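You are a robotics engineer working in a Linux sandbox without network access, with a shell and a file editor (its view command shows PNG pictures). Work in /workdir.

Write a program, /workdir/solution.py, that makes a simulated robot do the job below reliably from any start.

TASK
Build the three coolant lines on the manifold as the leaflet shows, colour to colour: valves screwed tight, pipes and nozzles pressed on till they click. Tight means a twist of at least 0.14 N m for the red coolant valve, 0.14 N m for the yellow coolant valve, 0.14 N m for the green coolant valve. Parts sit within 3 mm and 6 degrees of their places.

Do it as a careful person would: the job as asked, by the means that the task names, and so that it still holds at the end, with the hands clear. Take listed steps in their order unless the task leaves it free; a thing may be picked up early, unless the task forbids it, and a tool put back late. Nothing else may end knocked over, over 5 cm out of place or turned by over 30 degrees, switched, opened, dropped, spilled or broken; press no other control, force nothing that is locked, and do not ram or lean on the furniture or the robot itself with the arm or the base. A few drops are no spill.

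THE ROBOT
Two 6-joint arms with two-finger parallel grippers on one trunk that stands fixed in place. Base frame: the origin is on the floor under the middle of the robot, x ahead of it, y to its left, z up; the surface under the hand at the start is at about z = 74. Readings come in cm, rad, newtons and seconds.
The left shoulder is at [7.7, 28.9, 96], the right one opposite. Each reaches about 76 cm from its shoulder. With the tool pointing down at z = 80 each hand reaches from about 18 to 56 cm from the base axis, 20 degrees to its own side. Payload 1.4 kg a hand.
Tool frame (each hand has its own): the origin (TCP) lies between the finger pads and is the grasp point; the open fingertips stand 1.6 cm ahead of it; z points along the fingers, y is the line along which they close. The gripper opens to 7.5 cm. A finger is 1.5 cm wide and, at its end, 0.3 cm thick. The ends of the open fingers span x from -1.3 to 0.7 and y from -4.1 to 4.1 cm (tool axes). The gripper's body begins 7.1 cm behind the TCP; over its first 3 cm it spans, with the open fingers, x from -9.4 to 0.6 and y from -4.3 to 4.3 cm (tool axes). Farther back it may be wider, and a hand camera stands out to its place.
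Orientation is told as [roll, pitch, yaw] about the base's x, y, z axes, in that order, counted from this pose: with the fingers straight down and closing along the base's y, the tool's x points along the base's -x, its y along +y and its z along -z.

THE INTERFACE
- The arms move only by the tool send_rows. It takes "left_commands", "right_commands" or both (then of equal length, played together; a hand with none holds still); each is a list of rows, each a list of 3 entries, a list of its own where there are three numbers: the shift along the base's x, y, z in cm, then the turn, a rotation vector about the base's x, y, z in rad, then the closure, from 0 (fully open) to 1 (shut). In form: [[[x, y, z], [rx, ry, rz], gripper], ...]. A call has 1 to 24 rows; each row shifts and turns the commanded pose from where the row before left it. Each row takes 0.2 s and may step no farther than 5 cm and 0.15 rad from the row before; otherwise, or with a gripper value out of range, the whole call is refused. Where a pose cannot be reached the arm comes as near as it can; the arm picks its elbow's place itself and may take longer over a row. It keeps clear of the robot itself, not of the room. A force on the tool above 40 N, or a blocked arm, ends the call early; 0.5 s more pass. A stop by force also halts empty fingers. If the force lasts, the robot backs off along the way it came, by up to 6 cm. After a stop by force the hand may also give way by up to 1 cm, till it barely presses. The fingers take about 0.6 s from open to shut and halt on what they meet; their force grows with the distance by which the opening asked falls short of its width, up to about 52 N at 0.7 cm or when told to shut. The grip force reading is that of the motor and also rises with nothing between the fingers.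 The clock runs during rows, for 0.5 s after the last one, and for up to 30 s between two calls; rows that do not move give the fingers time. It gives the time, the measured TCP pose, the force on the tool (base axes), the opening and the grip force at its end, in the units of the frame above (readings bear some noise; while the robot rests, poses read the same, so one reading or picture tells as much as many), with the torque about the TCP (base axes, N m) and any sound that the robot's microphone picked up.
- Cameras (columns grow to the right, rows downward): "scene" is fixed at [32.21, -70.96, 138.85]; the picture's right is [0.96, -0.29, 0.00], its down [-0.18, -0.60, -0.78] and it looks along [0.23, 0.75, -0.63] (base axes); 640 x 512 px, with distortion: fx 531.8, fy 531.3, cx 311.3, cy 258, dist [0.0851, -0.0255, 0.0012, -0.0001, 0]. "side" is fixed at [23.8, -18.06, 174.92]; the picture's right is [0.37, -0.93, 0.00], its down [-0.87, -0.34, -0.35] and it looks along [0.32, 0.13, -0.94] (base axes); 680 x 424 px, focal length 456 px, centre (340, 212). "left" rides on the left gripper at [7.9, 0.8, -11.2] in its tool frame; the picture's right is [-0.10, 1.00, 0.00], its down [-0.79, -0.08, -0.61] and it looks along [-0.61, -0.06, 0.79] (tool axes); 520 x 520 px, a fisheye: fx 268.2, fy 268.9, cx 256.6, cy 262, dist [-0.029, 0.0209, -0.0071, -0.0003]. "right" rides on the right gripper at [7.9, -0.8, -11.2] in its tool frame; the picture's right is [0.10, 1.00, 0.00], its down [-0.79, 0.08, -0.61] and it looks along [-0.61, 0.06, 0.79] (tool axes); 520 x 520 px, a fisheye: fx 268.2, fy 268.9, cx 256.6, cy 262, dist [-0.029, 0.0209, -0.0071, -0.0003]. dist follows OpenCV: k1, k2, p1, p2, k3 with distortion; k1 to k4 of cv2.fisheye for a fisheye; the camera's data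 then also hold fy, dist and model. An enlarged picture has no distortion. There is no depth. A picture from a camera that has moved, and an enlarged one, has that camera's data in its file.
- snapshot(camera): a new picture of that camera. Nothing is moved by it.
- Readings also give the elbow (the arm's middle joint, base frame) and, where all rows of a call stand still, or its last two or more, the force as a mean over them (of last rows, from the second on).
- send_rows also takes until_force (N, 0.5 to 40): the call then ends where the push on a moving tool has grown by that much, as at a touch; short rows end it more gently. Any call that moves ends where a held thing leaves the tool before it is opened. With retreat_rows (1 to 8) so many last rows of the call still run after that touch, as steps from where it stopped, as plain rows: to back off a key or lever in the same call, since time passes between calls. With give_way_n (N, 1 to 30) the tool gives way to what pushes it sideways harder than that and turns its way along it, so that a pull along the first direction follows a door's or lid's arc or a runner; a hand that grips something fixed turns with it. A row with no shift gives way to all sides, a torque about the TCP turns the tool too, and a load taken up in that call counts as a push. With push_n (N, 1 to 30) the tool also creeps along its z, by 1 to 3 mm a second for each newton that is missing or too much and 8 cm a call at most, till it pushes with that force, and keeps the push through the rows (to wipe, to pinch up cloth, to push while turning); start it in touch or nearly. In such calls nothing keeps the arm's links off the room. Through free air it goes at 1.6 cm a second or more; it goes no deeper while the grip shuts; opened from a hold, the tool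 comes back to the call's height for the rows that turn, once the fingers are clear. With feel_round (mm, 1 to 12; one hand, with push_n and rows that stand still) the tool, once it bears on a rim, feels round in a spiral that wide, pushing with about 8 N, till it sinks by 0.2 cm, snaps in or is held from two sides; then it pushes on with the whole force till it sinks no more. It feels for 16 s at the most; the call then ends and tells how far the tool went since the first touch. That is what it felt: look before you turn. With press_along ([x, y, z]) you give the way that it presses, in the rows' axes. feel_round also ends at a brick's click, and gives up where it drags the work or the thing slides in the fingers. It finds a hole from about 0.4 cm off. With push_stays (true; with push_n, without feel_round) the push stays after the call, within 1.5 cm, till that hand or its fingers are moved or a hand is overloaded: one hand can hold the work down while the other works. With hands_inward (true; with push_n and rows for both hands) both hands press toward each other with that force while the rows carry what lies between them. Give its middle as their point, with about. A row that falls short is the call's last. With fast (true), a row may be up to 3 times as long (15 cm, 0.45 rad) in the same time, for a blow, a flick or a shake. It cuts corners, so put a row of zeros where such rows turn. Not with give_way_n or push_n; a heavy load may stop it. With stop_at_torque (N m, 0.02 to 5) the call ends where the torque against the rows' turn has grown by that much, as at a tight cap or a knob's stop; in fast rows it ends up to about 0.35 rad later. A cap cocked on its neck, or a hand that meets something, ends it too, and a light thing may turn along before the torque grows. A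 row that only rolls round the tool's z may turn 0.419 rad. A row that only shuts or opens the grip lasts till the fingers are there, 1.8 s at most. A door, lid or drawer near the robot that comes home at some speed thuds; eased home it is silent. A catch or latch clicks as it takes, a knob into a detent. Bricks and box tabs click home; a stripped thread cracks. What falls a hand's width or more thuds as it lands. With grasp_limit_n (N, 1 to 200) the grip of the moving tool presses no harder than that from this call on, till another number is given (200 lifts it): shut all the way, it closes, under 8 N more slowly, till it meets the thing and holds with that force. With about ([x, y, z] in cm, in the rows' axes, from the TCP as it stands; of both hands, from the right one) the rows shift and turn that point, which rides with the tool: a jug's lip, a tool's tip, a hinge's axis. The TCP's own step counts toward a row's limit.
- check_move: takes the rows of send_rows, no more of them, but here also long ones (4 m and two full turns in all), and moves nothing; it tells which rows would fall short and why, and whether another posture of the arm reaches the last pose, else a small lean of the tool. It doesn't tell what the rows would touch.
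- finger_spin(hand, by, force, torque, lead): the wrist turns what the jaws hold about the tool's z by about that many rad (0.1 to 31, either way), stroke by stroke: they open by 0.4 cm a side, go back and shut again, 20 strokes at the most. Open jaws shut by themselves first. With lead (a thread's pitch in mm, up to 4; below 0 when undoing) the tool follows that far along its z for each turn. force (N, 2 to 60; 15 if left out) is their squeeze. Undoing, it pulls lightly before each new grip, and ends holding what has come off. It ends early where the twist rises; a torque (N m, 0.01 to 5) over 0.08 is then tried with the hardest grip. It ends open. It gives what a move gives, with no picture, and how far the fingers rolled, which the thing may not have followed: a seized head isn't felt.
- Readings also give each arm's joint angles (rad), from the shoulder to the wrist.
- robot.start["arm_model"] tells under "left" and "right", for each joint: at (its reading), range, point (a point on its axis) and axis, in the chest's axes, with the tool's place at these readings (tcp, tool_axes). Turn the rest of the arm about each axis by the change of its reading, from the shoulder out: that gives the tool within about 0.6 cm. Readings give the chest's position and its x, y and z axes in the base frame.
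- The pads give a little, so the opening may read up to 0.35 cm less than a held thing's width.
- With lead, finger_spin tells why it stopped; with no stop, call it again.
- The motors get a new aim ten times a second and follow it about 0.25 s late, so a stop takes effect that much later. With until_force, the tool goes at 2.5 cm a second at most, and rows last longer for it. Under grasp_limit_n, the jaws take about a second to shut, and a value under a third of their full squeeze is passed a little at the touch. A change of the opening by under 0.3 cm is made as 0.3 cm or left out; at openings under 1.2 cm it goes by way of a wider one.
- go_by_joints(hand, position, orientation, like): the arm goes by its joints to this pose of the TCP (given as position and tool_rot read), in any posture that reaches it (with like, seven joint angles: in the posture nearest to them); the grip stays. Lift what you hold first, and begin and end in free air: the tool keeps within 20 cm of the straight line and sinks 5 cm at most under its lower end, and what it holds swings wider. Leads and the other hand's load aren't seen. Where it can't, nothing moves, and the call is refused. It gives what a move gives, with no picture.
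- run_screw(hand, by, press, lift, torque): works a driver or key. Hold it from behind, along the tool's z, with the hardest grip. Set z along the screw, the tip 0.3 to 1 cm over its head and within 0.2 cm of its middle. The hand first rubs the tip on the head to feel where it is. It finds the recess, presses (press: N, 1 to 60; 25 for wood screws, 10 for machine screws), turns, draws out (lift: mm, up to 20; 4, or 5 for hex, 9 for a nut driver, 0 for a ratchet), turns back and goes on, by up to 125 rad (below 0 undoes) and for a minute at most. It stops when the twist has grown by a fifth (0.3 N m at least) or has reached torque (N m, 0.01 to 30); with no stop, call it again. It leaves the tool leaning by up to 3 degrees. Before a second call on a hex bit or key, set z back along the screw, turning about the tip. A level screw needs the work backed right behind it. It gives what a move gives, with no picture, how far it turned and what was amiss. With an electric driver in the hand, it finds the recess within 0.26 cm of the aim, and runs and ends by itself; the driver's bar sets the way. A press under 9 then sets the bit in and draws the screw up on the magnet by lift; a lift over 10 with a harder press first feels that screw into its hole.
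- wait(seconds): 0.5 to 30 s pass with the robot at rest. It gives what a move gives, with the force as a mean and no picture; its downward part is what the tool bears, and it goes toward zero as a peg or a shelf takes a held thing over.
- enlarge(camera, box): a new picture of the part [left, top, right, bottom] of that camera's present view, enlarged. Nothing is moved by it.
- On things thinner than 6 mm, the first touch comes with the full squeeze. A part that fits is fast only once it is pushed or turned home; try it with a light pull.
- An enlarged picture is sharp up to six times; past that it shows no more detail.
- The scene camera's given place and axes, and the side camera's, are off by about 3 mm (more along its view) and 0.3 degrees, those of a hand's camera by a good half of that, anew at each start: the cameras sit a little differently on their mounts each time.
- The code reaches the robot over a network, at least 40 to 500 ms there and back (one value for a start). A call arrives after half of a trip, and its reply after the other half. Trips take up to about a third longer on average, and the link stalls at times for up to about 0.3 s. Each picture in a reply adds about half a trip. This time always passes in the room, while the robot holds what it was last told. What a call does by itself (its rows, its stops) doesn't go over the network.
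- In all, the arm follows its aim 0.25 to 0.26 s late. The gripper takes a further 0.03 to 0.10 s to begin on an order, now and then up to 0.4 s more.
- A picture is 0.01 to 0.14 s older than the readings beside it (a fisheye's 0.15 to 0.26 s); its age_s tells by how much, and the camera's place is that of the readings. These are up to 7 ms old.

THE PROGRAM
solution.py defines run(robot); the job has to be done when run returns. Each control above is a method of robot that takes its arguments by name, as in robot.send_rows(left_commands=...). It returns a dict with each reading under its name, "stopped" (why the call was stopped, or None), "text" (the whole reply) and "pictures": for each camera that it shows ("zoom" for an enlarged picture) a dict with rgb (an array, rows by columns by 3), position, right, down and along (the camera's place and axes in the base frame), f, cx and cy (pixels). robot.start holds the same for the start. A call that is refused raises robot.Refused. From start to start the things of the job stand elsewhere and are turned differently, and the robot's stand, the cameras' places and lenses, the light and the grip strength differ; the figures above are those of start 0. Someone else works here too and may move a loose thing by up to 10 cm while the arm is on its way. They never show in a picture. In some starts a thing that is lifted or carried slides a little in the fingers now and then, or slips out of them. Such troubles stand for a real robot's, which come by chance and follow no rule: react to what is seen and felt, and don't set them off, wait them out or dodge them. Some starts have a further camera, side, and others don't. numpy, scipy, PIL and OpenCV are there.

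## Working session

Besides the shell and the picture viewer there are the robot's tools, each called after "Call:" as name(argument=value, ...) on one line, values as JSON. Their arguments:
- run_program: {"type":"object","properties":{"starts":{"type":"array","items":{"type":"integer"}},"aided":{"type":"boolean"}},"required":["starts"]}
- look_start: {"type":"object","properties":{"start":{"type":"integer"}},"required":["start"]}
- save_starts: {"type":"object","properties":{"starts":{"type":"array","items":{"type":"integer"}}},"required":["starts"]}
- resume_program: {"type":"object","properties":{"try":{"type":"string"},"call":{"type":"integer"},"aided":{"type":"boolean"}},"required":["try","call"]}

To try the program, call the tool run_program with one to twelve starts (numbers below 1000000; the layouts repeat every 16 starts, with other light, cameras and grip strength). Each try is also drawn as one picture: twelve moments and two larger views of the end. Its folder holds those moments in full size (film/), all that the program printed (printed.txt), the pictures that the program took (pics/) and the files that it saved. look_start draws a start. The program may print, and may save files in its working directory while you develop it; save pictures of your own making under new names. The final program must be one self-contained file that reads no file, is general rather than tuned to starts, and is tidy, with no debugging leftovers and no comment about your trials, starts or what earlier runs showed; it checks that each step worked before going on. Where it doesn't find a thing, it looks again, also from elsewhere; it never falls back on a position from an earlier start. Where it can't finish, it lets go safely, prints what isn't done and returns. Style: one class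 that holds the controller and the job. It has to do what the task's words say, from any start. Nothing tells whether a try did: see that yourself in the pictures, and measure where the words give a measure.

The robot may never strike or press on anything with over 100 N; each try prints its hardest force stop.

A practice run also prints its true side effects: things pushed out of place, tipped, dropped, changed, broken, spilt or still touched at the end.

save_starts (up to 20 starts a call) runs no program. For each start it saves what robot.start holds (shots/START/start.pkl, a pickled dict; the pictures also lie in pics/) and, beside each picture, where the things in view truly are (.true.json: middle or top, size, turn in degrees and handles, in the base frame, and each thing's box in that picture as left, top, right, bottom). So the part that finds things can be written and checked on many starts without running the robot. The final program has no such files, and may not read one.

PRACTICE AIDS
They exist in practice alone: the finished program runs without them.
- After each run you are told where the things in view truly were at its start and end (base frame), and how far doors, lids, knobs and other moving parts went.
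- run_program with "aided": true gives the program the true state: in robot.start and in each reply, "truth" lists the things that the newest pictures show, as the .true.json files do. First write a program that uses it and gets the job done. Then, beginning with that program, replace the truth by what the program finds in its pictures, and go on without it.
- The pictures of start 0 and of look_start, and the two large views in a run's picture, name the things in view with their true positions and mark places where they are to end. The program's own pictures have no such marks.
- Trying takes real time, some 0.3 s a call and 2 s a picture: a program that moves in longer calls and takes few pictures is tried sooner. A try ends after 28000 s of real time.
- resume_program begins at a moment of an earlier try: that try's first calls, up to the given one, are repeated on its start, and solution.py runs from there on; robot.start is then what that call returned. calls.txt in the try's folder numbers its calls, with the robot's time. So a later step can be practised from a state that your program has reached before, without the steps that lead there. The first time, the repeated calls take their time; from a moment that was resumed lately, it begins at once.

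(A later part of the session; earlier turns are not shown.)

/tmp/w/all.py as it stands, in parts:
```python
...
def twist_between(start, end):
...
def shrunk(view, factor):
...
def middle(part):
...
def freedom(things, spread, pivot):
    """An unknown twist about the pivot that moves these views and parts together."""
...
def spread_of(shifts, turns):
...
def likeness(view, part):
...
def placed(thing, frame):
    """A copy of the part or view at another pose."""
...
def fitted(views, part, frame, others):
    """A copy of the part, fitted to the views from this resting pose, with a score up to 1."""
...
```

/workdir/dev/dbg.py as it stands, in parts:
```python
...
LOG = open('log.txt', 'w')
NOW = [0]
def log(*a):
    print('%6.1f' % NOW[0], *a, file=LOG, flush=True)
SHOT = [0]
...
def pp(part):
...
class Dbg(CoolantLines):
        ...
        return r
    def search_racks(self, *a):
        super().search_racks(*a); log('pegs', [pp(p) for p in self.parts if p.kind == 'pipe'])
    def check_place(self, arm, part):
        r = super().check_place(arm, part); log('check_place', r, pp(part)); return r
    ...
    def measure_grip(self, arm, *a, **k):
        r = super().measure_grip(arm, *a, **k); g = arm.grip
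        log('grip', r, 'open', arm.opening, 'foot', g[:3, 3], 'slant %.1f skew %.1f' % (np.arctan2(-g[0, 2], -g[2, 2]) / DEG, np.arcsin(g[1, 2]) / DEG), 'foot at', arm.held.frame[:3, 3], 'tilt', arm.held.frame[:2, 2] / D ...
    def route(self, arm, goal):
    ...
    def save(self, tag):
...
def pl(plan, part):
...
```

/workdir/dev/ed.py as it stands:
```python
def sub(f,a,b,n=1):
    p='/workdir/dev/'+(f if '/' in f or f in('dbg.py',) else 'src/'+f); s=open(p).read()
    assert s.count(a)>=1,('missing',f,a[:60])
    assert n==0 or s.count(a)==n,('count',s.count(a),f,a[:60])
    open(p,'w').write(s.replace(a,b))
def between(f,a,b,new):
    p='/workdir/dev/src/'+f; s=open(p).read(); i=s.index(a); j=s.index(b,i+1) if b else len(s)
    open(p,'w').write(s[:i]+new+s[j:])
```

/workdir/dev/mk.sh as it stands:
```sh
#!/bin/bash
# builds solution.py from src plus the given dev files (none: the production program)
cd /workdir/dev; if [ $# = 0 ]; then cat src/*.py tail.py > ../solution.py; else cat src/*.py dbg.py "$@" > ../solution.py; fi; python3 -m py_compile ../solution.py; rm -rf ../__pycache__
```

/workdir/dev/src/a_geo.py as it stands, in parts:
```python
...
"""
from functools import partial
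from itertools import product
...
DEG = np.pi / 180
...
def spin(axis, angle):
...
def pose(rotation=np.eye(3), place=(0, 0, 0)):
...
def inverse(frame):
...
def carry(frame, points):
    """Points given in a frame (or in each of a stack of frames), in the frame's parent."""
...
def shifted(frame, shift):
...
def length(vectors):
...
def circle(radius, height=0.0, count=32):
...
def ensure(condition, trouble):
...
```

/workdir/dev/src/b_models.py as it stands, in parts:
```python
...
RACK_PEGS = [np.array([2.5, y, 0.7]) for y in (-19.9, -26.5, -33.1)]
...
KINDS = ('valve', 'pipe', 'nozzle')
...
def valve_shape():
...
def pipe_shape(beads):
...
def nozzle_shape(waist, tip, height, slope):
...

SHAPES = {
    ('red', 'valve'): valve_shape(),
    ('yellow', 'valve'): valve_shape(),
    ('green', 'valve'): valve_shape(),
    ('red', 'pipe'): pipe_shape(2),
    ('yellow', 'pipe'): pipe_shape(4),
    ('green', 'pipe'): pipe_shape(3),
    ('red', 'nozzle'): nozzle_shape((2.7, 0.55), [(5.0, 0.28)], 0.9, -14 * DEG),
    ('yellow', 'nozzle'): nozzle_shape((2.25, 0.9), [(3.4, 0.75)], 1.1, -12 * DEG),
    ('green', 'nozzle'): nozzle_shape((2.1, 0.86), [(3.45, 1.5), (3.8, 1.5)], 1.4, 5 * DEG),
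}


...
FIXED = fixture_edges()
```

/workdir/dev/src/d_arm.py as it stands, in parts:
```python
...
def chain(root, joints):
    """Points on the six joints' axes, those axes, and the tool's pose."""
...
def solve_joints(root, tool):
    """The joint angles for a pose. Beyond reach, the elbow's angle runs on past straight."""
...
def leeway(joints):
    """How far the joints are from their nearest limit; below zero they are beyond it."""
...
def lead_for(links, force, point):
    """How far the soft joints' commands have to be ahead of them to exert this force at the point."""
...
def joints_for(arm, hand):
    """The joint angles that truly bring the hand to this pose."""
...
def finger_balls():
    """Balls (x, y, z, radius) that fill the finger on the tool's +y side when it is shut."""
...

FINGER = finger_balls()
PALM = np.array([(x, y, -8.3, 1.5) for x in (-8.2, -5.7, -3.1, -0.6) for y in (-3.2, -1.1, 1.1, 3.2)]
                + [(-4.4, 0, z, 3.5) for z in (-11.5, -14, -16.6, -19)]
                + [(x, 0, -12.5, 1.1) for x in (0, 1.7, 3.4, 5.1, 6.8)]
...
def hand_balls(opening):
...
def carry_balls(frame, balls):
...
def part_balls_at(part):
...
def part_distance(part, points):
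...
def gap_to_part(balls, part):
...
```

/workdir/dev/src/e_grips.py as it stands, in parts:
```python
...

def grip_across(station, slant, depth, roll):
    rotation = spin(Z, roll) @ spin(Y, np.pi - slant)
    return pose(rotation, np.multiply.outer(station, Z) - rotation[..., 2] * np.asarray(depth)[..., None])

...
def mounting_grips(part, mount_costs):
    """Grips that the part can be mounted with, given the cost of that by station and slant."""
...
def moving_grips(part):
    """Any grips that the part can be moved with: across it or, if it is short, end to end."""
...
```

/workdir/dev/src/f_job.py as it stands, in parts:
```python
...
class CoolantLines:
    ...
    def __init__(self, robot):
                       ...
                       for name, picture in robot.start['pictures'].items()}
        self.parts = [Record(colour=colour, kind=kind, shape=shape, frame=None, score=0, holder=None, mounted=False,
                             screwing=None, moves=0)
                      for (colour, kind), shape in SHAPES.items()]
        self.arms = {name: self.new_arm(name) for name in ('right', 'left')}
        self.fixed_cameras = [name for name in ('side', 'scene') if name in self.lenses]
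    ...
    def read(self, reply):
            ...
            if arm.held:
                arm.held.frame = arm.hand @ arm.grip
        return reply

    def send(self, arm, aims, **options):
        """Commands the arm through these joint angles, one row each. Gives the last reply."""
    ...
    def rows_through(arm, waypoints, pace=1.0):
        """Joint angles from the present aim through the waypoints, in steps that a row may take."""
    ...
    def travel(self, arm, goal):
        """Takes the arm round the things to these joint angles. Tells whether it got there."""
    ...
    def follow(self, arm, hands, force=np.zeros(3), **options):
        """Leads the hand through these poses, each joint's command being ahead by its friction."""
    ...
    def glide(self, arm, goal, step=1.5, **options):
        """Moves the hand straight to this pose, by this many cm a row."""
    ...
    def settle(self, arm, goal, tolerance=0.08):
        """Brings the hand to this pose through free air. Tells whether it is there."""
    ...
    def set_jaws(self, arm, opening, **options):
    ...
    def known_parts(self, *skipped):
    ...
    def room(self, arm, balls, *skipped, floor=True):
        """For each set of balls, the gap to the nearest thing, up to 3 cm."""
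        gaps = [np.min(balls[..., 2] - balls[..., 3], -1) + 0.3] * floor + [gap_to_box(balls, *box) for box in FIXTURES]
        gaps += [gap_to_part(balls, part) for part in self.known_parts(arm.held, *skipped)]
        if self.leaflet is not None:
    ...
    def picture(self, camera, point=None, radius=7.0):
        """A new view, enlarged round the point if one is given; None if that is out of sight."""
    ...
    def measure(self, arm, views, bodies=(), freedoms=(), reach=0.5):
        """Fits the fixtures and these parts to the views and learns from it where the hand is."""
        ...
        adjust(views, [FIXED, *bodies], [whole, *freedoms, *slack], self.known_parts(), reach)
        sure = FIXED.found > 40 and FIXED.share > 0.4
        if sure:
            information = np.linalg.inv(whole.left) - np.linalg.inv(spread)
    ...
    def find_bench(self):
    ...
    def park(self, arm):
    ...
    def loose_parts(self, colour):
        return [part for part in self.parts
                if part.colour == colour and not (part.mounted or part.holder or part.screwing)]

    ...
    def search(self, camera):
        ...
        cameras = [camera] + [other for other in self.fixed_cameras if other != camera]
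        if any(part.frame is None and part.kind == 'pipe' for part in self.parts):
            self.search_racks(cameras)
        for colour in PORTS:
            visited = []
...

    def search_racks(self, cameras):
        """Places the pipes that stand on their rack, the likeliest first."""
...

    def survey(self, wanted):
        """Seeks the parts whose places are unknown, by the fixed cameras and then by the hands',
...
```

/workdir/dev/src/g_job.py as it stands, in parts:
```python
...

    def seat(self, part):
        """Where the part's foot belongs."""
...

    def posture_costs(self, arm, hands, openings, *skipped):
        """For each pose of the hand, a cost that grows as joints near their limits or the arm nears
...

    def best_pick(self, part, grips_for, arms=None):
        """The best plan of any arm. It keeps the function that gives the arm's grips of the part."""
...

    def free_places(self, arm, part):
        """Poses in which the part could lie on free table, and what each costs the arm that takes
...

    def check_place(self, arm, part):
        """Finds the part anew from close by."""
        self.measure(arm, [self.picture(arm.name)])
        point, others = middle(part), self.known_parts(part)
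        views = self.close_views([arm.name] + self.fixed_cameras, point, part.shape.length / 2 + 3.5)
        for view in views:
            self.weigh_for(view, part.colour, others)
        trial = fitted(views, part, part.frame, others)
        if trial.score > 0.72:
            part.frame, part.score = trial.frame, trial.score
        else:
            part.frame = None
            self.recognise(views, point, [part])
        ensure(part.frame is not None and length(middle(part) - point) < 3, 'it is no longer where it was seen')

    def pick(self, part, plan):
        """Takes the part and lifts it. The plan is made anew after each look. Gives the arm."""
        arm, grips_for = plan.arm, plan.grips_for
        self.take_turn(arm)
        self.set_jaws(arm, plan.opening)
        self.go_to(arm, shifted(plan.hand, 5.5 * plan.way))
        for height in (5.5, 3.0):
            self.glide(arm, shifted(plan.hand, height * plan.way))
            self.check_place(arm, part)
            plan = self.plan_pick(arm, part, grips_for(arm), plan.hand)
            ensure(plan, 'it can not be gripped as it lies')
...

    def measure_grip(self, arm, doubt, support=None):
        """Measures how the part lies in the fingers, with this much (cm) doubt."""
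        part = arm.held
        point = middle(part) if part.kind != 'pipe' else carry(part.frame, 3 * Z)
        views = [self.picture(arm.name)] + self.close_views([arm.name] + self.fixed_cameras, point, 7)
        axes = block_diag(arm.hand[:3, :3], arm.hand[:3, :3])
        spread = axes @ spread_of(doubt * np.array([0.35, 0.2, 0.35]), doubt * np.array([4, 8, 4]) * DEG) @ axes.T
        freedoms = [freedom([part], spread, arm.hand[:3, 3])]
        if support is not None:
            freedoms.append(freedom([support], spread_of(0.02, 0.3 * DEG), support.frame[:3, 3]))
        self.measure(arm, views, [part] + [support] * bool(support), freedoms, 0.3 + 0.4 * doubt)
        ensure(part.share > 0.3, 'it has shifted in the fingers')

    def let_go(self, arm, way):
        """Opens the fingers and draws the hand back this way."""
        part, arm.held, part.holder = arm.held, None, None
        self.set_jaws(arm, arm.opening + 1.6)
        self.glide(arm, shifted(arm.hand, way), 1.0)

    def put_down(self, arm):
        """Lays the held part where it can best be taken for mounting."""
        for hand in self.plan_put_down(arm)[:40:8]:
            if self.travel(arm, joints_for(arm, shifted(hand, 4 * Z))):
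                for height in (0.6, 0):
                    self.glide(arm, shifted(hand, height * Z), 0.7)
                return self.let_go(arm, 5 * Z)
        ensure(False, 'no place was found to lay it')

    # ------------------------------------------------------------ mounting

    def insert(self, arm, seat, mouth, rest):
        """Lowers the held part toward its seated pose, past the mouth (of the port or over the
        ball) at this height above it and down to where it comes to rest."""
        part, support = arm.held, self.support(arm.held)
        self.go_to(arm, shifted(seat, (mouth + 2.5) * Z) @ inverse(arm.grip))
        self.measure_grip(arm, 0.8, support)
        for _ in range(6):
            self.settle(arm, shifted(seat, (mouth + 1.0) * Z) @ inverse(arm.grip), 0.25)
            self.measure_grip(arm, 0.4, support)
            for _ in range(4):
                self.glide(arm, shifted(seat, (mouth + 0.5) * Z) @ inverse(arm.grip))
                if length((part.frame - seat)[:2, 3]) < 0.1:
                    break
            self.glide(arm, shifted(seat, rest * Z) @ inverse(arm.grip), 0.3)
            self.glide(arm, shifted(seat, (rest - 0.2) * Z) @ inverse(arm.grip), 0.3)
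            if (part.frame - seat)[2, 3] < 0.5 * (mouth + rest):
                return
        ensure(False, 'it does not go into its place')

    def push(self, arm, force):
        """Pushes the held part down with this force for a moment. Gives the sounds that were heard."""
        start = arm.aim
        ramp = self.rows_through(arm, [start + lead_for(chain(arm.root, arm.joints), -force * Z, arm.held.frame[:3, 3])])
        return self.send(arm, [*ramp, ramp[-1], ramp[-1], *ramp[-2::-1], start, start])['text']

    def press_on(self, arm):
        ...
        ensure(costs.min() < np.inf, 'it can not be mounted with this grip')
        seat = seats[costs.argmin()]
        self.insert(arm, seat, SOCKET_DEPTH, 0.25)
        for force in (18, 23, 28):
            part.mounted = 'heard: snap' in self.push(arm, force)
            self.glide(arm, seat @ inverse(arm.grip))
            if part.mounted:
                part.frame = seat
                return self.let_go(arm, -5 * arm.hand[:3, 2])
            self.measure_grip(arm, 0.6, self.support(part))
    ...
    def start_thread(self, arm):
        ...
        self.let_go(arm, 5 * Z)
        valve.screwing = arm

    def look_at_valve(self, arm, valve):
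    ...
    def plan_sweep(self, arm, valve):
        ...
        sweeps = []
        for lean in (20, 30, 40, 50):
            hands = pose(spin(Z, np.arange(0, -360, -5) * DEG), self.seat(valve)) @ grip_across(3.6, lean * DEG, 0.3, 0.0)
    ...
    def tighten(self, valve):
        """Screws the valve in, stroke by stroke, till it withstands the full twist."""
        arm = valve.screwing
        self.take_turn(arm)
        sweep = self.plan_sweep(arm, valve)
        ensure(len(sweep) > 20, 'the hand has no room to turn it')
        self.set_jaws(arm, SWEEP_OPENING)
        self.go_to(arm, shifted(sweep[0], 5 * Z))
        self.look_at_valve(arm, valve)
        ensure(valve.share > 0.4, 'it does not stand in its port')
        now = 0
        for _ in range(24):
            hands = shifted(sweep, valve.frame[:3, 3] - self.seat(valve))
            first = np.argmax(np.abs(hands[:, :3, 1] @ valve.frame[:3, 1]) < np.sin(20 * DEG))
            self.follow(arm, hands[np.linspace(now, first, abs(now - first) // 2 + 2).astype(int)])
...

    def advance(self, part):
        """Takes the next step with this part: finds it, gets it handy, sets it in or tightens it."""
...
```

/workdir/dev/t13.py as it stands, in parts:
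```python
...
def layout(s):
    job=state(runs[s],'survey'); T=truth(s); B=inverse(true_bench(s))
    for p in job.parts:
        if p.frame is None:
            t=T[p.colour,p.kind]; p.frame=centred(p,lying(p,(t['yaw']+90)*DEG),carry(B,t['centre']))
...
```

View /workdir/dev/a.png

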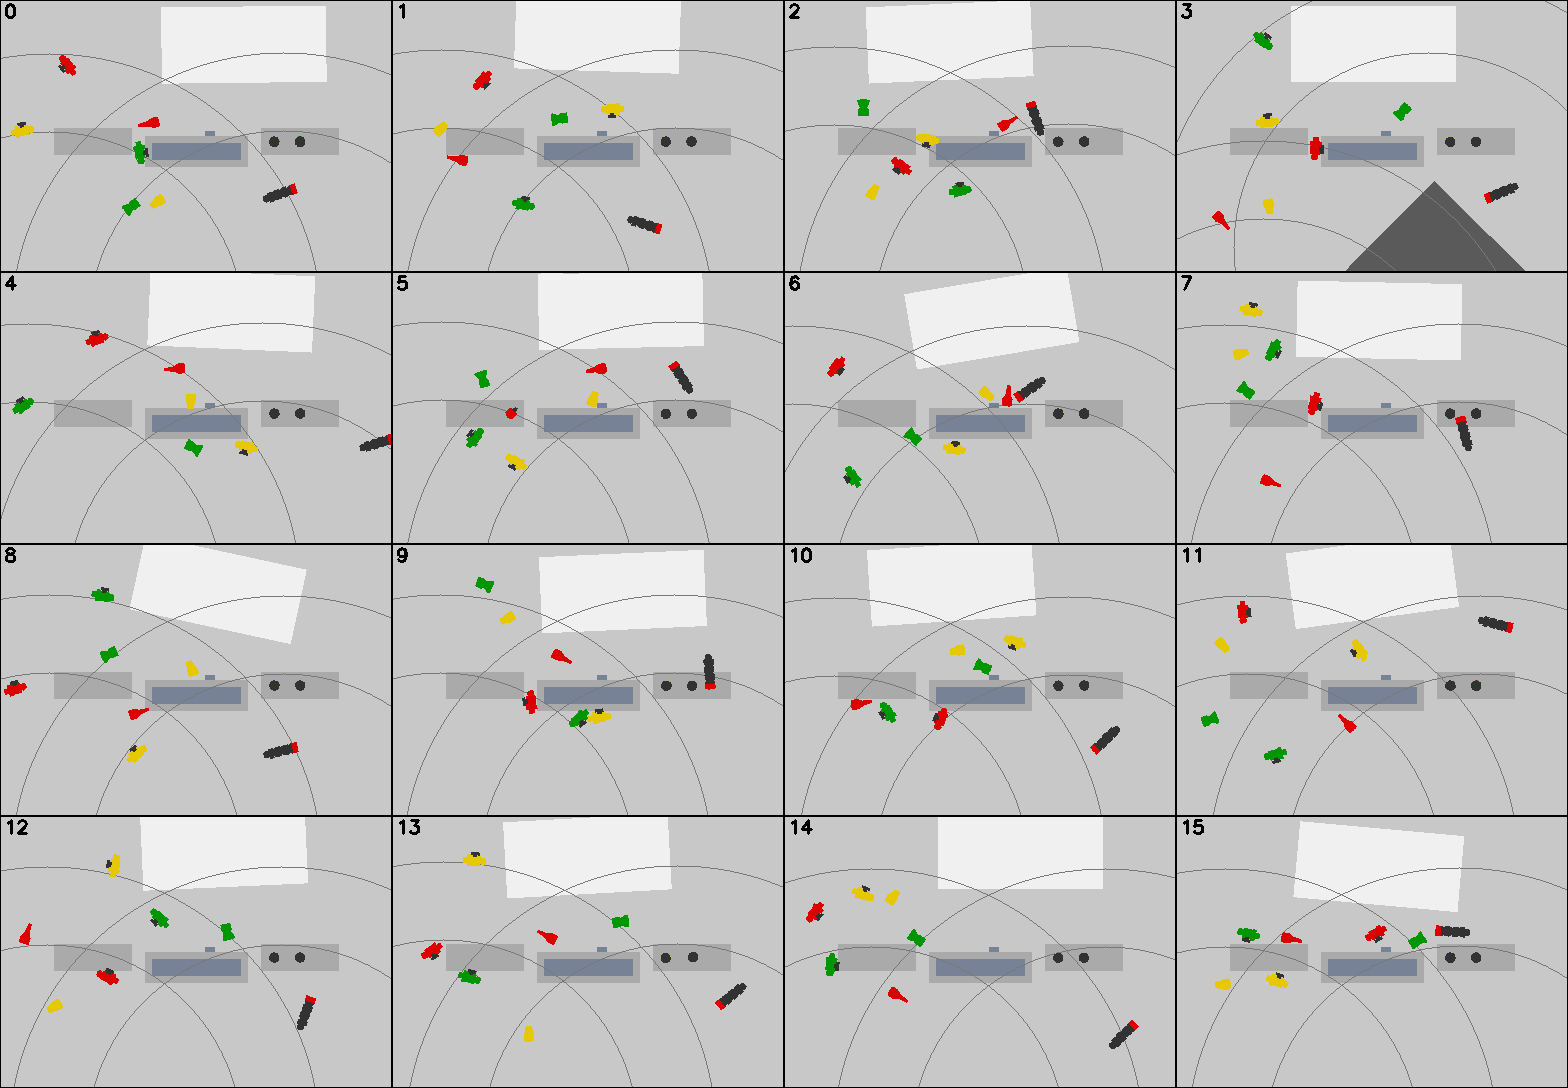

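```bash
cd /workdir/dev; cat > /tmp/e.py <<'E'
import sys; sys.path.insert(0,'/workdir/dev')
from ed import *
sub('a_geo.py',"from functools import partial","from contextlib import contextmanager\nfrom functools import partial")
sub('b_models.py',"""    ('yellow', 'valve'): valve_shape(),
    ('green', 'valve'): valve_shape(),
    ('red', 'pipe'): pipe_shape(2),
    ('yellow', 'pipe'): pipe_shape(4),
    ('green', 'pipe'): pipe_shape(3),
""","""    ('green', 'valve'): valve_shape(),
    ('yellow', 'valve'): valve_shape(),
    ('red', 'pipe'): pipe_shape(2),
    ('green', 'pipe'): pipe_shape(3),
    ('yellow', 'pipe'): pipe_shape(4),
""")
sub('b_models.py',"""    ('yellow', 'nozzle'): nozzle_shape((2.25, 0.9), [(3.4, 0.75)], 1.1, -12 * DEG),
    ('green', 'nozzle'): nozzle_shape((2.1, 0.86), [(3.45, 1.5), (3.8, 1.5)], 1.4, 5 * DEG),
""","""    ('green', 'nozzle'): nozzle_shape((2.1, 0.86), [(3.45, 1.5), (3.8, 1.5)], 1.4, 5 * DEG),
    ('yellow', 'nozzle'): nozzle_shape((2.25, 0.9), [(3.4, 0.75)], 1.1, -12 * DEG),
""")
sub('b_models.py',"SHAPES = {","# In the order of mounting: the lowest first, so that none stands in the hand's way to the next.\nSHAPES = {")
sub('d_arm.py',"FINGER = finger_balls()\n","FINGER = finger_balls()\nFINGERTIP = np.array([0.25, 0, 1.45])\n")
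sub('f_job.py',"""        self.parts = [Record(colour=colour, kind=kind, shape=shape, frame=None, score=0, holder=None, mounted=False,
                             screwing=None, moves=0)
                      for (colour, kind), shape in SHAPES.items()]
""","""        self.parts = [Record(colour=colour, kind=kind, shape=shape, frame=None, holder=None, handy=False,
                             in_port=False, mounted=False, moves=0, misses=0, score=0)
                      for (colour, kind), shape in SHAPES.items()]
        self.foreseen = []
        self.clicked = False
""")
sub('f_job.py',"""                arm.held.frame = arm.hand @ arm.grip
        return reply
""","""                arm.held.frame = arm.hand @ arm.grip
        self.clicked |= 'heard: snap' in reply.get('text', '')
        return reply
""")
sub('f_job.py',"for part in self.known_parts(arm.held, *skipped)]","for part in self.known_parts(arm.held, *skipped) + self.foreseen]")
sub('f_job.py',"part.holder or part.screwing)]","part.holder or part.in_port)]")
sub('f_job.py',"""        sure = FIXED.found > 40 and FIXED.share > 0.4
""","""        sure = FIXED.found > 40 and FIXED.share > 0.4 or FIXED.found < 40 and any(
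            body.share > 0.55 and not body.holder for body in bodies)
""")
sub('f_job.py',"""        if any(part.frame is None and part.kind == 'pipe' for part in self.parts):
            self.search_racks(cameras)
""","""        self.search_upright(cameras, [(part, peg) for part in self.parts if part.kind == 'pipe' for peg in RACK_PEGS])
        self.search_upright(cameras, [(part, self.seat(part) + 0.3 * Z) for part in self.parts if self.due(part)])
""")
between('f_job.py',"    def search_racks(","    def survey(",'''    def search_upright(self, cameras, choices):
        """Tries pairs of a part and a spot that it may stand on, and places the unknown parts that
        do, the likeliest first."""
        choices = [(part, spot) for part, spot in choices if part.frame is None]
        views = choices and self.close_views(cameras, np.mean([spot for _, spot in choices], 0) + 4 * Z, 13)
        while views and choices:
            others, trials = self.known_parts(), []
            for part, spot in choices:
                for view in views:
                    self.weigh_for(view, part.colour, others)
                trials.append(fitted(views, part, pose(place=spot), others))
            best = int(np.argmax([trial.score for trial in trials]))
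            if trials[best].score < 0.55:
                return
            part, taken = choices[best]
            part.frame, part.score = trials[best].frame, trials[best].score
            part.in_port = part.kind == 'valve'
            choices = [(other, spot) for other, spot in choices if other is not part and length(spot - taken) > 1]

''')
between('f_job.py',"    def survey(",None,'''    def search_table(self):
        for camera in self.fixed_cameras:
            self.search(camera)

    def survey(self, wanted):
        """Seeks the wanted parts, by the fixed cameras and then by the hands'. Tells whether all
        are found."""
        for arm in self.arms.values():
            self.park(arm)
        self.search_table()
        for x, y in ((6, 12), (6, -12), (8, 34), (8, -34), (-16, 22), (-16, -22), (-12, 45), (-12, -45), (-18, 0)):
            if all(part.frame is not None for part in wanted):
                return True
            point = np.array([x, y, 0.0])
            arm = min(self.arms.values(), key=lambda arm: length(arm.root[:3, 3] - point))
            self.take_turn(arm)
            if self.look_from(arm, point, 34):
                self.search(arm.name)
        return all(part.frame is not None for part in wanted)

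    def prepare(self):
        """Finds the manifold, with the arms swung aside if need be, then the hands and the parts."""
        for swings in range(4):
            if self.find_bench():
                break
            ensure(swings < 3, 'the manifold was not found')
            for arm in self.arms.values():
                self.send(arm, self.rows_through(arm, [arm.aim + np.sign(arm.base[1, 3]) * 0.75 * np.eye(6)[0]]))
        for arm in self.arms.values():
            self.park(arm)
        self.fit_fixed_cameras()
        self.search_table()
        for arm in self.arms.values():
            ensure(self.calibrate(arm), f'the {arm.name} camera does not find the manifold')
        self.survey(self.parts)
''')

sub('g_job.py','''    def seat(self, part):''','''    def due(self, part):
        """Whether what the part goes on is ready for it."""
        return not part.mounted and (part.kind == 'valve' or self.support(part).mounted)

    def seat(self, part):''')
sub('g_job.py','''    def posture_costs(self''','''    @contextmanager
    def foreseeing(self, part):
        """Counts the parts that come before this one as standing in their places already."""
        turn_of = list(SHAPES).index((part.colour, part.kind))
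        self.foreseen = [placed(other, pose(place=self.seat(other))) for other in self.parts[:turn_of] if self.awaited(other)]
        try:
            yield
        finally:
            self.foreseen = []

    def posture_costs(self'''.replace("self.awaited(other)","not other.mounted"))
between('g_job.py',"    def best_pick(","    def free_places(",'''    def best_pick(self, part, grips_for, arms):
        """The best plan of any of these arms. It keeps the function that gives an arm's grips."""
        plans = [self.plan_pick(arm, part, grips_for(arm)) for arm in arms]
        plan = min(filter(None, plans), key=lambda plan: plan.cost, default=None)
        if plan:
            plan.grips_for = grips_for
        return plan

    def plan_mounting_pick(self, part):
        with self.foreseeing(part):
            costs = {name: self.mounting_costs(arm, part) for name, arm in self.arms.items()}
            return self.best_pick(part, lambda arm: mounting_grips(part, costs[arm.name]),
                                  [arm for name, arm in self.arms.items() if costs[name]])

    def plan_moving_pick(self, part):
        return self.best_pick(part, lambda arm: moving_grips(part), self.arms.values())

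    def plan_rake(self, arm, part):
        """The best way to draw the part with the shut fingertips to more room or within reach."""
        ways, balls, centre = circle(1, 0, 24), part_balls_at(part), middle(part)
        trails = balls + np.pad(ways[:, None] * np.arange(5)[:, None], ((0, 0), (0, 0), (0, 1)))[:, :, None]
        gaps = self.room(arm, trails, part, floor=False)
        far = np.maximum(length((trails[..., :2].mean(2) - arm.root[:2, 3])), 62)
        gains = np.where(gaps.min(1) > np.minimum(gaps[:, 0], 0.3) - 0.15,
                         gaps[:, -1] - gaps[:, 0] + 2 * (far[:, 0] - far[:, -1]), 0)
        picks = self.random.choice(np.argsort(-gains)[:8], 60000)
        lean, aside, roll, station, behind, height = self.random.uniform(
            [0, -0.9, -2, 0, 0.3, 0.3], [1.25, 0.9, 2, part.shape.length, 2.5, 2.6], (len(picks), 6)).T
        tips = (carry(part.frame, np.outer(station, Z)) - ways[picks] * behind[:, None]) * [1, 1, 0] + np.outer(height, Z)
        bearing = np.arctan2(*(centre - arm.root[:3, 3])[1::-1])
        rotations = spin(Z, bearing + aside) @ spin(Y, np.pi - lean) @ spin(Z, roll)
        hands = pose(rotations, tips - rotations @ FINGERTIP)
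        kept = np.flatnonzero((gains[picks] > 0.5) & (part_distance(part, tips) > 0.3)
                              & (part_distance(part, tips + 1.5 * ways[picks]) < 0.2)
                              & (leeway(solve_joints(arm.root, hands)) > 0))[:2500]
        if not len(kept):
            return None
        hands, tips, ways, gains = hands[kept], tips[kept], ways[picks[kept]], gains[picks[kept]]
        bites = np.max([-gap_to_part(carry_balls(shifted(hands, step * ways - 0.2 * Z), hand_balls(0)), part)
                        for step in (1, 2)], axis=0)
        costs = (self.posture_costs(arm, hands, 0) - 8 * np.minimum(bites, 1) - 0.5 * gains
                 + 0.5 * np.abs(np.cross(tips - centre, ways)[:, 2]))
        for i in np.argsort(costs)[:60]:
            path = shifted(hands[i], np.array([2 * ways[i], 4 * ways[i], 2 * Z, 5 * Z]))
            if costs[i] < np.inf and bites[i] > 0.2 and self.posture_costs(arm, path, 0, part).max() < np.inf:
                return Record(arm=arm, hand=hands[i], way=ways[i], cost=costs[i], bite=bites[i])
        return None

''')
between('g_job.py',"    def check_place(","    def pick(",'''    def check_place(self, arm, part):
        """Finds the part anew from close by. Gives how far it lies from where it was expected."""
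        point, others, radius = middle(part), self.known_parts(part), part.shape.length / 2 + 3.5
        expected, fixed = part.frame, self.close_views(self.fixed_cameras, point, radius)
        self.measure(arm, [self.picture(arm.name)] + fixed, [part],
                     [freedom([part], spread_of([0.3, 0.3, 0.15], 4 * DEG), point)], 1.0)
        views = self.close_views([arm.name], point, radius) + fixed
        for view in views:
            self.weigh_for(view, part.colour, others)
        trial = max((fitted(views, part, frame, others) for frame in (expected, part.frame)),
                    key=lambda trial: trial.score)
        if trial.score > 0.68:
            part.frame, part.score = trial.frame, trial.score
        else:
            part.frame = None
            self.recognise(views, point, [part])
            self.search_upright([arm.name] + self.fixed_cameras, [(part, expected[:3, 3])] * int(expected[2, 2] > 0.9))
        ensure(part.frame is not None, 'it is no longer where it was seen')
        return middle(part) - point

''')
sub('g_job.py',"""            self.check_place(arm, part)
            plan = self""","""            ensure(length(self.check_place(arm, part)) < 3, 'it has been moved')
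            plan = self""")
between('g_job.py',"    def measure_grip(","    def let_go(",'''    def measure_grip(self, arm, doubt, support=None):
        """Measures how the part lies in the fingers, with this much (cm) doubt; if it isn't found
        so, it is sought as far as it may have slid."""
        part, grip = arm.held, arm.grip
        point = middle(part) if part.kind != 'pipe' else carry(part.frame, 3 * Z)
        for sought in (False, True):
            views = [self.picture(arm.name)] + self.close_views([arm.name] + self.fixed_cameras, point, 7)
            if sought:
                view, doubt = shrunk(views[0], 0.6), 1.0
                self.weigh_for(view, part.colour, self.known_parts(part))
                frames = arm.hand @ SLIDES @ grip
                part.frame = frames[np.argmax([likeness(view, placed(part, frame)) for frame in frames])]
            axes = block_diag(arm.hand[:3, :3], arm.hand[:3, :3])
            spread = axes @ spread_of(doubt * np.array([0.35, 0.2, 0.35]), doubt * np.array([4, 8, 4]) * DEG) @ axes.T
            freedoms = [freedom([part], spread, arm.hand[:3, 3])]
            if support is not None:
                freedoms.append(freedom([support], spread_of(0.02, 0.3 * DEG), support.frame[:3, 3]))
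            self.measure(arm, views, [part] + [support] * bool(support), freedoms, 0.3 + 0.4 * doubt)
            if part.share > (0.3 if sought else 0.5):
                return
        ensure(False, 'it has shifted in the fingers')

''')
sub('e_grips.py',"""

def grip_across(""","""SLIDES = np.array([pose(spin(Y, angle * DEG), [x, 0, z]) for angle, x, z in
                   product(range(-45, 46, 15), np.arange(-1.5, 1.6, 0.5), np.arange(-1, 1.6, 0.5))])


def grip_across(""")
between('g_job.py',"    def put_down(","    # ------------------------------------------------------------ mounting",'''    def put_down(self, arm):
        """Lays the held part where it can best be taken for mounting."""
        hands, costs = self.plan_put_down(arm)[:160:20], []
        for hand in hands:
            plan = self.plan_mounting_pick(placed(arm.held, hand @ arm.grip))
            costs.append(plan.cost if plan else 9)
            if costs[-1] < 2:
                break
        for hand in hands[np.argsort(costs, kind='stable')]:
            if self.travel(arm, joints_for(arm, shifted(hand, 4 * Z))):
                for height in (0.6, 0):
                    self.glide(arm, shifted(hand, height * Z), 0.7)
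                return self.let_go(arm, 5 * Z)
        ensure(False, 'no place was found to lay it')

    def rake(self, part):
        """Draws the part a few cm over the table with the shut fingertips."""
        plan = min(filter(None, (self.plan_rake(arm, part) for arm in self.arms.values())),
                   key=lambda plan: plan.cost, default=None)
        ensure(plan, 'no hand can get at it')
        arm = plan.arm
        self.take_turn(arm)
        self.set_jaws(arm, 0)
        self.go_to(arm, shifted(plan.hand, 5 * Z))
        self.glide(arm, shifted(plan.hand, 3 * Z))
        shift = self.check_place(arm, part)
        if length(shift) < 0.7:
            start = shifted(plan.hand, shift)
            self.settle(arm, shifted(start, 1.5 * Z), 0.15)
            self.glide(arm, shifted(start, -0.4 * Z), 0.5)
            self.follow(arm, shifted(start, np.outer(np.arange(0.4, 5.1, 0.4), plan.way) - 0.5 * Z))
            self.glide(arm, shifted(start, 5 * plan.way + 5 * Z), 1.0)
            part.frame = shifted(part.frame, 2.5 * plan.way)
            self.check_place(arm, part)

''')
sub('g_job.py',"""        ramp = self.rows_through(arm, [start + lead_for(chain(arm.root, arm.joints), -force * Z, arm.held.frame[:3, 3])])
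        return self.send(arm, [*ramp, ramp[-1], ramp[-1], *ramp[-2::-1], start, start])['text']""","""        ramp = self.rows_through(arm, [start + lead_for(chain(arm.root, arm.joints), -force * Z, arm.held.frame[:3, 3])])
        self.send(arm, [*ramp, ramp[-1], ramp[-1], *ramp[-2::-1], start, start])""")
sub('g_job.py'," for a moment. Gives the sounds that were heard."," for a moment.")
sub('g_job.py',"""        seat = seats[costs.argmin()]
""","""        seat, self.clicked = seats[costs.argmin()], False
""")
sub('g_job.py',"""            part.mounted = 'heard: snap' in self.push(arm, force)
            self.glide(arm, seat @ inverse(arm.grip))
            if part.mounted:
                part.frame = seat
""","""            if not self.clicked:
                self.push(arm, force)
            self.glide(arm, seat @ inverse(arm.grip))
            if self.clicked:
                part.frame, part.mounted = seat, True
""")
sub('g_job.py',"        valve.screwing = arm\n","        valve.in_port = True\n")
sub('g_job.py',"""        arm = valve.screwing
        self.take_turn(arm)
        sweep = self.plan_sweep(arm, valve)
        ensure(len(sweep) > 20, 'the hand has no room to turn it')
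""","""        sweep, arm = max(((self.plan_sweep(arm, valve), arm) for arm in self.arms.values()), key=lambda way: len(way[0]))
        ensure(len(sweep) > 20, 'no hand has room to turn it')
        self.take_turn(arm)
""")
sub('g_job.py',"""        ensure(valve.share > 0.4, 'it does not stand in its port')
""","""        if valve.share < 0.4:
            valve.frame, valve.in_port = None, False
        ensure(valve.in_port, 'it does not stand in its port')
""")
sub('g_job.py',"np.sin(20 * DEG))","np.sin(25 * DEG))")
between('g_job.py',"    def advance(",None,'''    def relocate(self, part):
        """Lays the part in a handier place; where it can't be gripped, a neighbour is cleared away
        or it is drawn free."""
        part.moves += 1
        plan = self.plan_moving_pick(part)
        if plan and not (plan.cost > 4 and part.misses % 2):
            return self.put_down(self.pick(part, plan))
        for other in self.known_parts(part):
            if not (other.mounted or other.in_port) and gap_to_part(part_balls_at(part), other) < 2:
                plan = self.plan_moving_pick(other)
                if plan:
                    return self.put_down(self.pick(other, plan))
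        return self.rake(part)

    def handy_pick(self, part):
        """Finds the part and moves it till it can be taken for mounting. Gives the plan for that."""
        for _ in range(7):
            self.search_table()
            ensure(part.frame is not None or self.survey([part]), 'it was not found')
            plan = None if part.in_port else self.plan_mounting_pick(part)
            if part.in_port or plan and plan.cost < 3 + part.moves - part.misses % 2:
                part.handy = True
                return plan
            self.relocate(part)
        ensure(False, 'it could not be laid handily')

    def mount(self, part):
        plan = None if part.in_port else self.handy_pick(part)
        if plan:
            (self.start_thread if part.kind == 'valve' else self.press_on)(self.pick(part, plan))
        if part.in_port:
            self.tighten(part)

    def clear_hands(self):
        """Lays down what a hand still holds and takes both hands clear."""
        for arm in self.arms.values():
            if arm.held:
                self.glide(arm, shifted(arm.hand, 3 * Z))
                self.put_down(arm)
        for arm in self.arms.values():
            self.park(arm)

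    def attempt(self, step, part):
        """Takes a step with the part. After trouble, it tells of it and clears the hands."""
        try:
            step(part)
        except Exception as trouble:
            print(f'The {part.colour} {part.kind}: {trouble}.')
            part.misses += 1
            self.clear_hands()

    def build(self):
        try:
            self.prepare()
            for part in self.parts * 3:
                if not part.handy:
                    self.attempt(self.handy_pick, part)
            for kind in KINDS:
                for part in self.parts * 5:
                    if part.kind == kind and self.due(part):
                        self.attempt(self.mount, part)
            self.clear_hands()
        except Exception as trouble:
            print(f'Stopped: {trouble}.')
        for part in self.parts:
            if not part.mounted:
                print(f'Not done: the {part.colour} {part.kind} is not mounted.')
''')
E
python3 /tmp/e.py; cat >> t13.py <<'E'
E
python3 - <<'E'
import re
p='/workdir/dev/t13.py'; s=open(p).read()
s=s.replace("    for p in job.parts:\n        if p.frame is None:","    job.foreseen=[]; job.parts.sort(key=lambda p:list(SHAPES).index((p.colour,p.kind)))\n    for p in job.parts:\n        p.in_port=p.handy=False; p.misses=0\n        if p.frame is None:")
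open(p,'w').write(s)
E
cat > t15.py <<'E'
from t13 import *
for s,c,k in [(1,'red','nozzle'),(10,'red','nozzle'),(15,'red','nozzle'),(3,'green','valve'),(4,'red','valve'),(7,'yellow','valve'),(8,'green','valve'),(9,'green','nozzle'),(12,'yellow','valve'),(13,'yellow','valve')]:
    job=layout(s); p=job.part(c,k); t=time.time()
    for a in job.arms.values():
        q=job.plan_rake(a,p)
        if q: print(s,c,k,a.name,'cost %.1f bite %.2f'%(q.cost,q.bite),'way',q.way[:2],'tip',carry(q.hand,FINGERTIP)-middle(p)*[1,1,0],'lean %.0f'%(np.arccos(-q.hand[2,2])/DEG),np.rint(joints_for(a,q.hand)/DEG),'%.1fs'%(time.time()-t))
for s in (0,1,3,4,11,14):
    job=layout(s); o=[]
    for p in job.parts[:3]:
        p.frame=pose(place=job.seat(p)); o.append([5*len(job.plan_sweep(a,p)) for a in job.arms.values()]); p.mounted=True
    print(s,np.round(job.bench[:2,3]),o)
E
python3 t15.py
```

```text
1 red nozzle right cost -10.5 bite 0.99 way [-0.26 -0.97] tip [0.28 0.97 1.93] lean 53 [ 58.  79.  46.   1.   3. -64.] 0.9s
1 red nozzle left cost -6.2 bite 1.03 way [-0.5   0.87] tip [ 0.03 -3.25  1.44] lean 32 [-17.  37. 107.  16. -27. -50.] 1.8s
10 red nozzle right cost -6.7 bite 0.67 way [-0.71 -0.71] tip [0.99 3.28 2.3 ] lean 51 [55. 79. 40. 14. 23. 87.] 0.9s
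10 red nozzle left cost -7.1 bite 0.87 way [-0.26  0.97] tip [ 0.35 -1.14  1.86] lean 42 [ -9.  32. 133. -23. -11. -79.] 1.9s
15 red nozzle right cost -7.5 bite 0.83 way [-0. -1.] tip [0.51 3.65 2.32] lean 55 [38. 78. 46.  4. -2. 48.] 1.0s
15 red nozzle left cost -7.2 bite 1.03 way [ 0.5  -0.87] tip [-0.44  3.35  1.96] lean 53 [ -5.  45. 108. -23.  28. -12.] 2.0s
3 green valve right cost -2.5 bite 0.67 way [-0.87  0.5 ] tip [ 1.13 -1.4   2.46] lean 55 [  2.  88.  26.  19.  27. -47.] 0.9s
4 red valve left cost -9.0 bite 0.87 way [-0.97 -0.26] tip [2.47 0.25 2.13] lean 57 [ -8.  79.  42.   1.  18. -35.] 1.2s
7 yellow valve left cost -6.5 bite 0.79 way [-0.71  0.71] tip [ 1.23 -2.    2.4 ] lean 64 [ -6.  81.  47. -16.  -6. -58.] 0.5s
8 green valve left cost -7.5 bite 0.75 way [-0.5   0.87] tip [ 0.71 -4.23  1.7 ] lean 64 [-15.  80.  54. -18.  11.  70.] 1.4s
9 green nozzle left cost -6.6 bite 0.79 way [-0.5   0.87] tip [ 0.17 -3.1   2.11] lean 71 [-14.  88.  43. -21.   2.  73.] 0.4s
12 yellow valve left cost -6.8 bite 0.87 way [-0.71 -0.71] tip [0.84 1.91 2.27] lean 71 [ -8.  85.  53. -28.  -1. -99.] 0.5s
13 yellow valve left cost -5.8 bite 0.67 way [-0.87 -0.5 ] tip [1.94 2.48 2.18] lean 66 [ -1.  85.  45. -15.  -2. -86.] 1.2s
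0 [51. -8.] [[160, 160], [170, 75], [215, 135]]
1 [50. -7.] [[165, 165], [175, 80], [210, 135]]
3 [ 34. -37.] [[210, 0], [85, 0], [205, 0]]
4 [ 50. -13.] [[185, 145], [180, 55], [210, 110]]
11 [50. -2.] [[145, 195], [170, 90], [190, 150]]
14 [51.  2.] [[125, 215], [160, 105], [155, 165]]
```

```bash
cd /workdir/dev; cat > /tmp/e.py <<'E'
import sys; sys.path.insert(0,'/workdir/dev')
from ed import *
sub('g_job.py',"for lean in (20, 30, 40, 50):","for lean in (30, 20, 40, 10, 50, 0):")
sub('dbg.py','''    def search_racks(self, *a):
        super().search_racks(*a); log('pegs', [pp(p) for p in self.parts if p.kind == 'pipe'])
''','''    def search_upright(self, *a):
        old = [p.frame for p in self.parts]; super().search_upright(*a)
        new = [pp(p) for p, o in zip(self.parts, old) if p.frame is not o]
        if new: log('upright', new)
    def pick(self, part, plan):
        log('PICK', pp(part), pl(plan, part)); r = super().pick(part, plan); log('picked', r.opening); return r
    def plan_pick(self, arm, part, grips, near=None):
        r = super().plan_pick(arm, part, grips, near)
        if near is not None: log('replan', pl(r, part))
        return r
    def put_down(self, arm):
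        part = arm.held; super().put_down(arm); log('PUT', pp(part))
    def rake(self, part):
        log('RAKE', pp(part)); super().rake(part); log('raked', pp(part))
    def plan_rake(self, a, p):
        q = super().plan_rake(a, p)
        if q: log('rake plan', a.name, 'cost %.1f bite %.2f' % (q.cost, q.bite), 'way', q.way[:2], 'tip', carry(q.hand, FINGERTIP) - middle(p) * [1, 1, 0], 'lean %.0f' % (np.arccos(-q.hand[2, 2]) / DEG), np.rint(joints_for(a, q.hand) / DEG))
        return q
    def insert(self, arm, seat, *a):
        part = arm.held; log('INSERT', part.colour, part.kind, np.rint(joints_for(arm, seat @ inverse(arm.grip)) / DEG))
        super().insert(arm, seat, *a); log('inserted', (part.frame - seat)[:3, 3], arm.load)
    def push(self, arm, force):
        super().push(arm, force); log('push', force, self.clicked, arm.held.frame[:3, 3] - self.seat(arm.held))
    def look_at_valve(self, arm, valve):
        before = valve.frame; super().look_at_valve(arm, valve)
        log('valve', valve.colour, 'up %.2f' % (valve.frame[2, 3] - self.seat(valve)[2]), 'lever %.0f' % (np.arctan2(valve.frame[1, 1], valve.frame[0, 1]) / DEG), 'off %.0f' % (twist_between(before, valve.frame)[5] / DEG), 'share %.2f' % valve.share)
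    def withstands_twist(self, arm, valve):
        r = super().withstands_twist(arm, valve); log('twist', r, arm.opening); return r
    def attempt(self, step, part):
        self.steps = getattr(self, 'steps', 0) + 1
        if step.__name__ == 'mount' or not hasattr(self, 'saved_at') or self.robot.n > self.saved_at + 12: self.save('%02d' % self.steps); self.saved_at = self.robot.n
        log('STEP', self.steps, step.__name__, pp(part), 'cpu %.0f' % time.process_time())
        def logged(part):
            try: step(part)
            except Exception as e:
                log('TROUBLE', part.colour, part.kind, repr(e) if isinstance(e, RuntimeError) else traceback.format_exc()); raise
        super().attempt(logged, part)
        if sum(p.misses for p in self.parts) >= MAX_TROUBLES[0]: raise RuntimeError('too many troubles')
''')
sub('dbg.py',"NOW = [0]\n","NOW = [0]\nMAX_TROUBLES = [99]\n")
sub('dbg.py',"        r = super().measure_grip(arm, *a, **k); g = arm.grip\n        log('grip', r, 'open'","        r = super().measure_grip(arm, *a, **k); g = arm.grip\n        log('grip', 'open'")
E
python3 /tmp/e.py; cat > x20.py <<'E'
@guarded
def run(robot):
    MAX_TROUBLES[0] = 4
    job = Dbg(robot); job.build(); log('END cpu', time.process_time())
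E
./mk.sh x20.py
```

```text
(no output)
```

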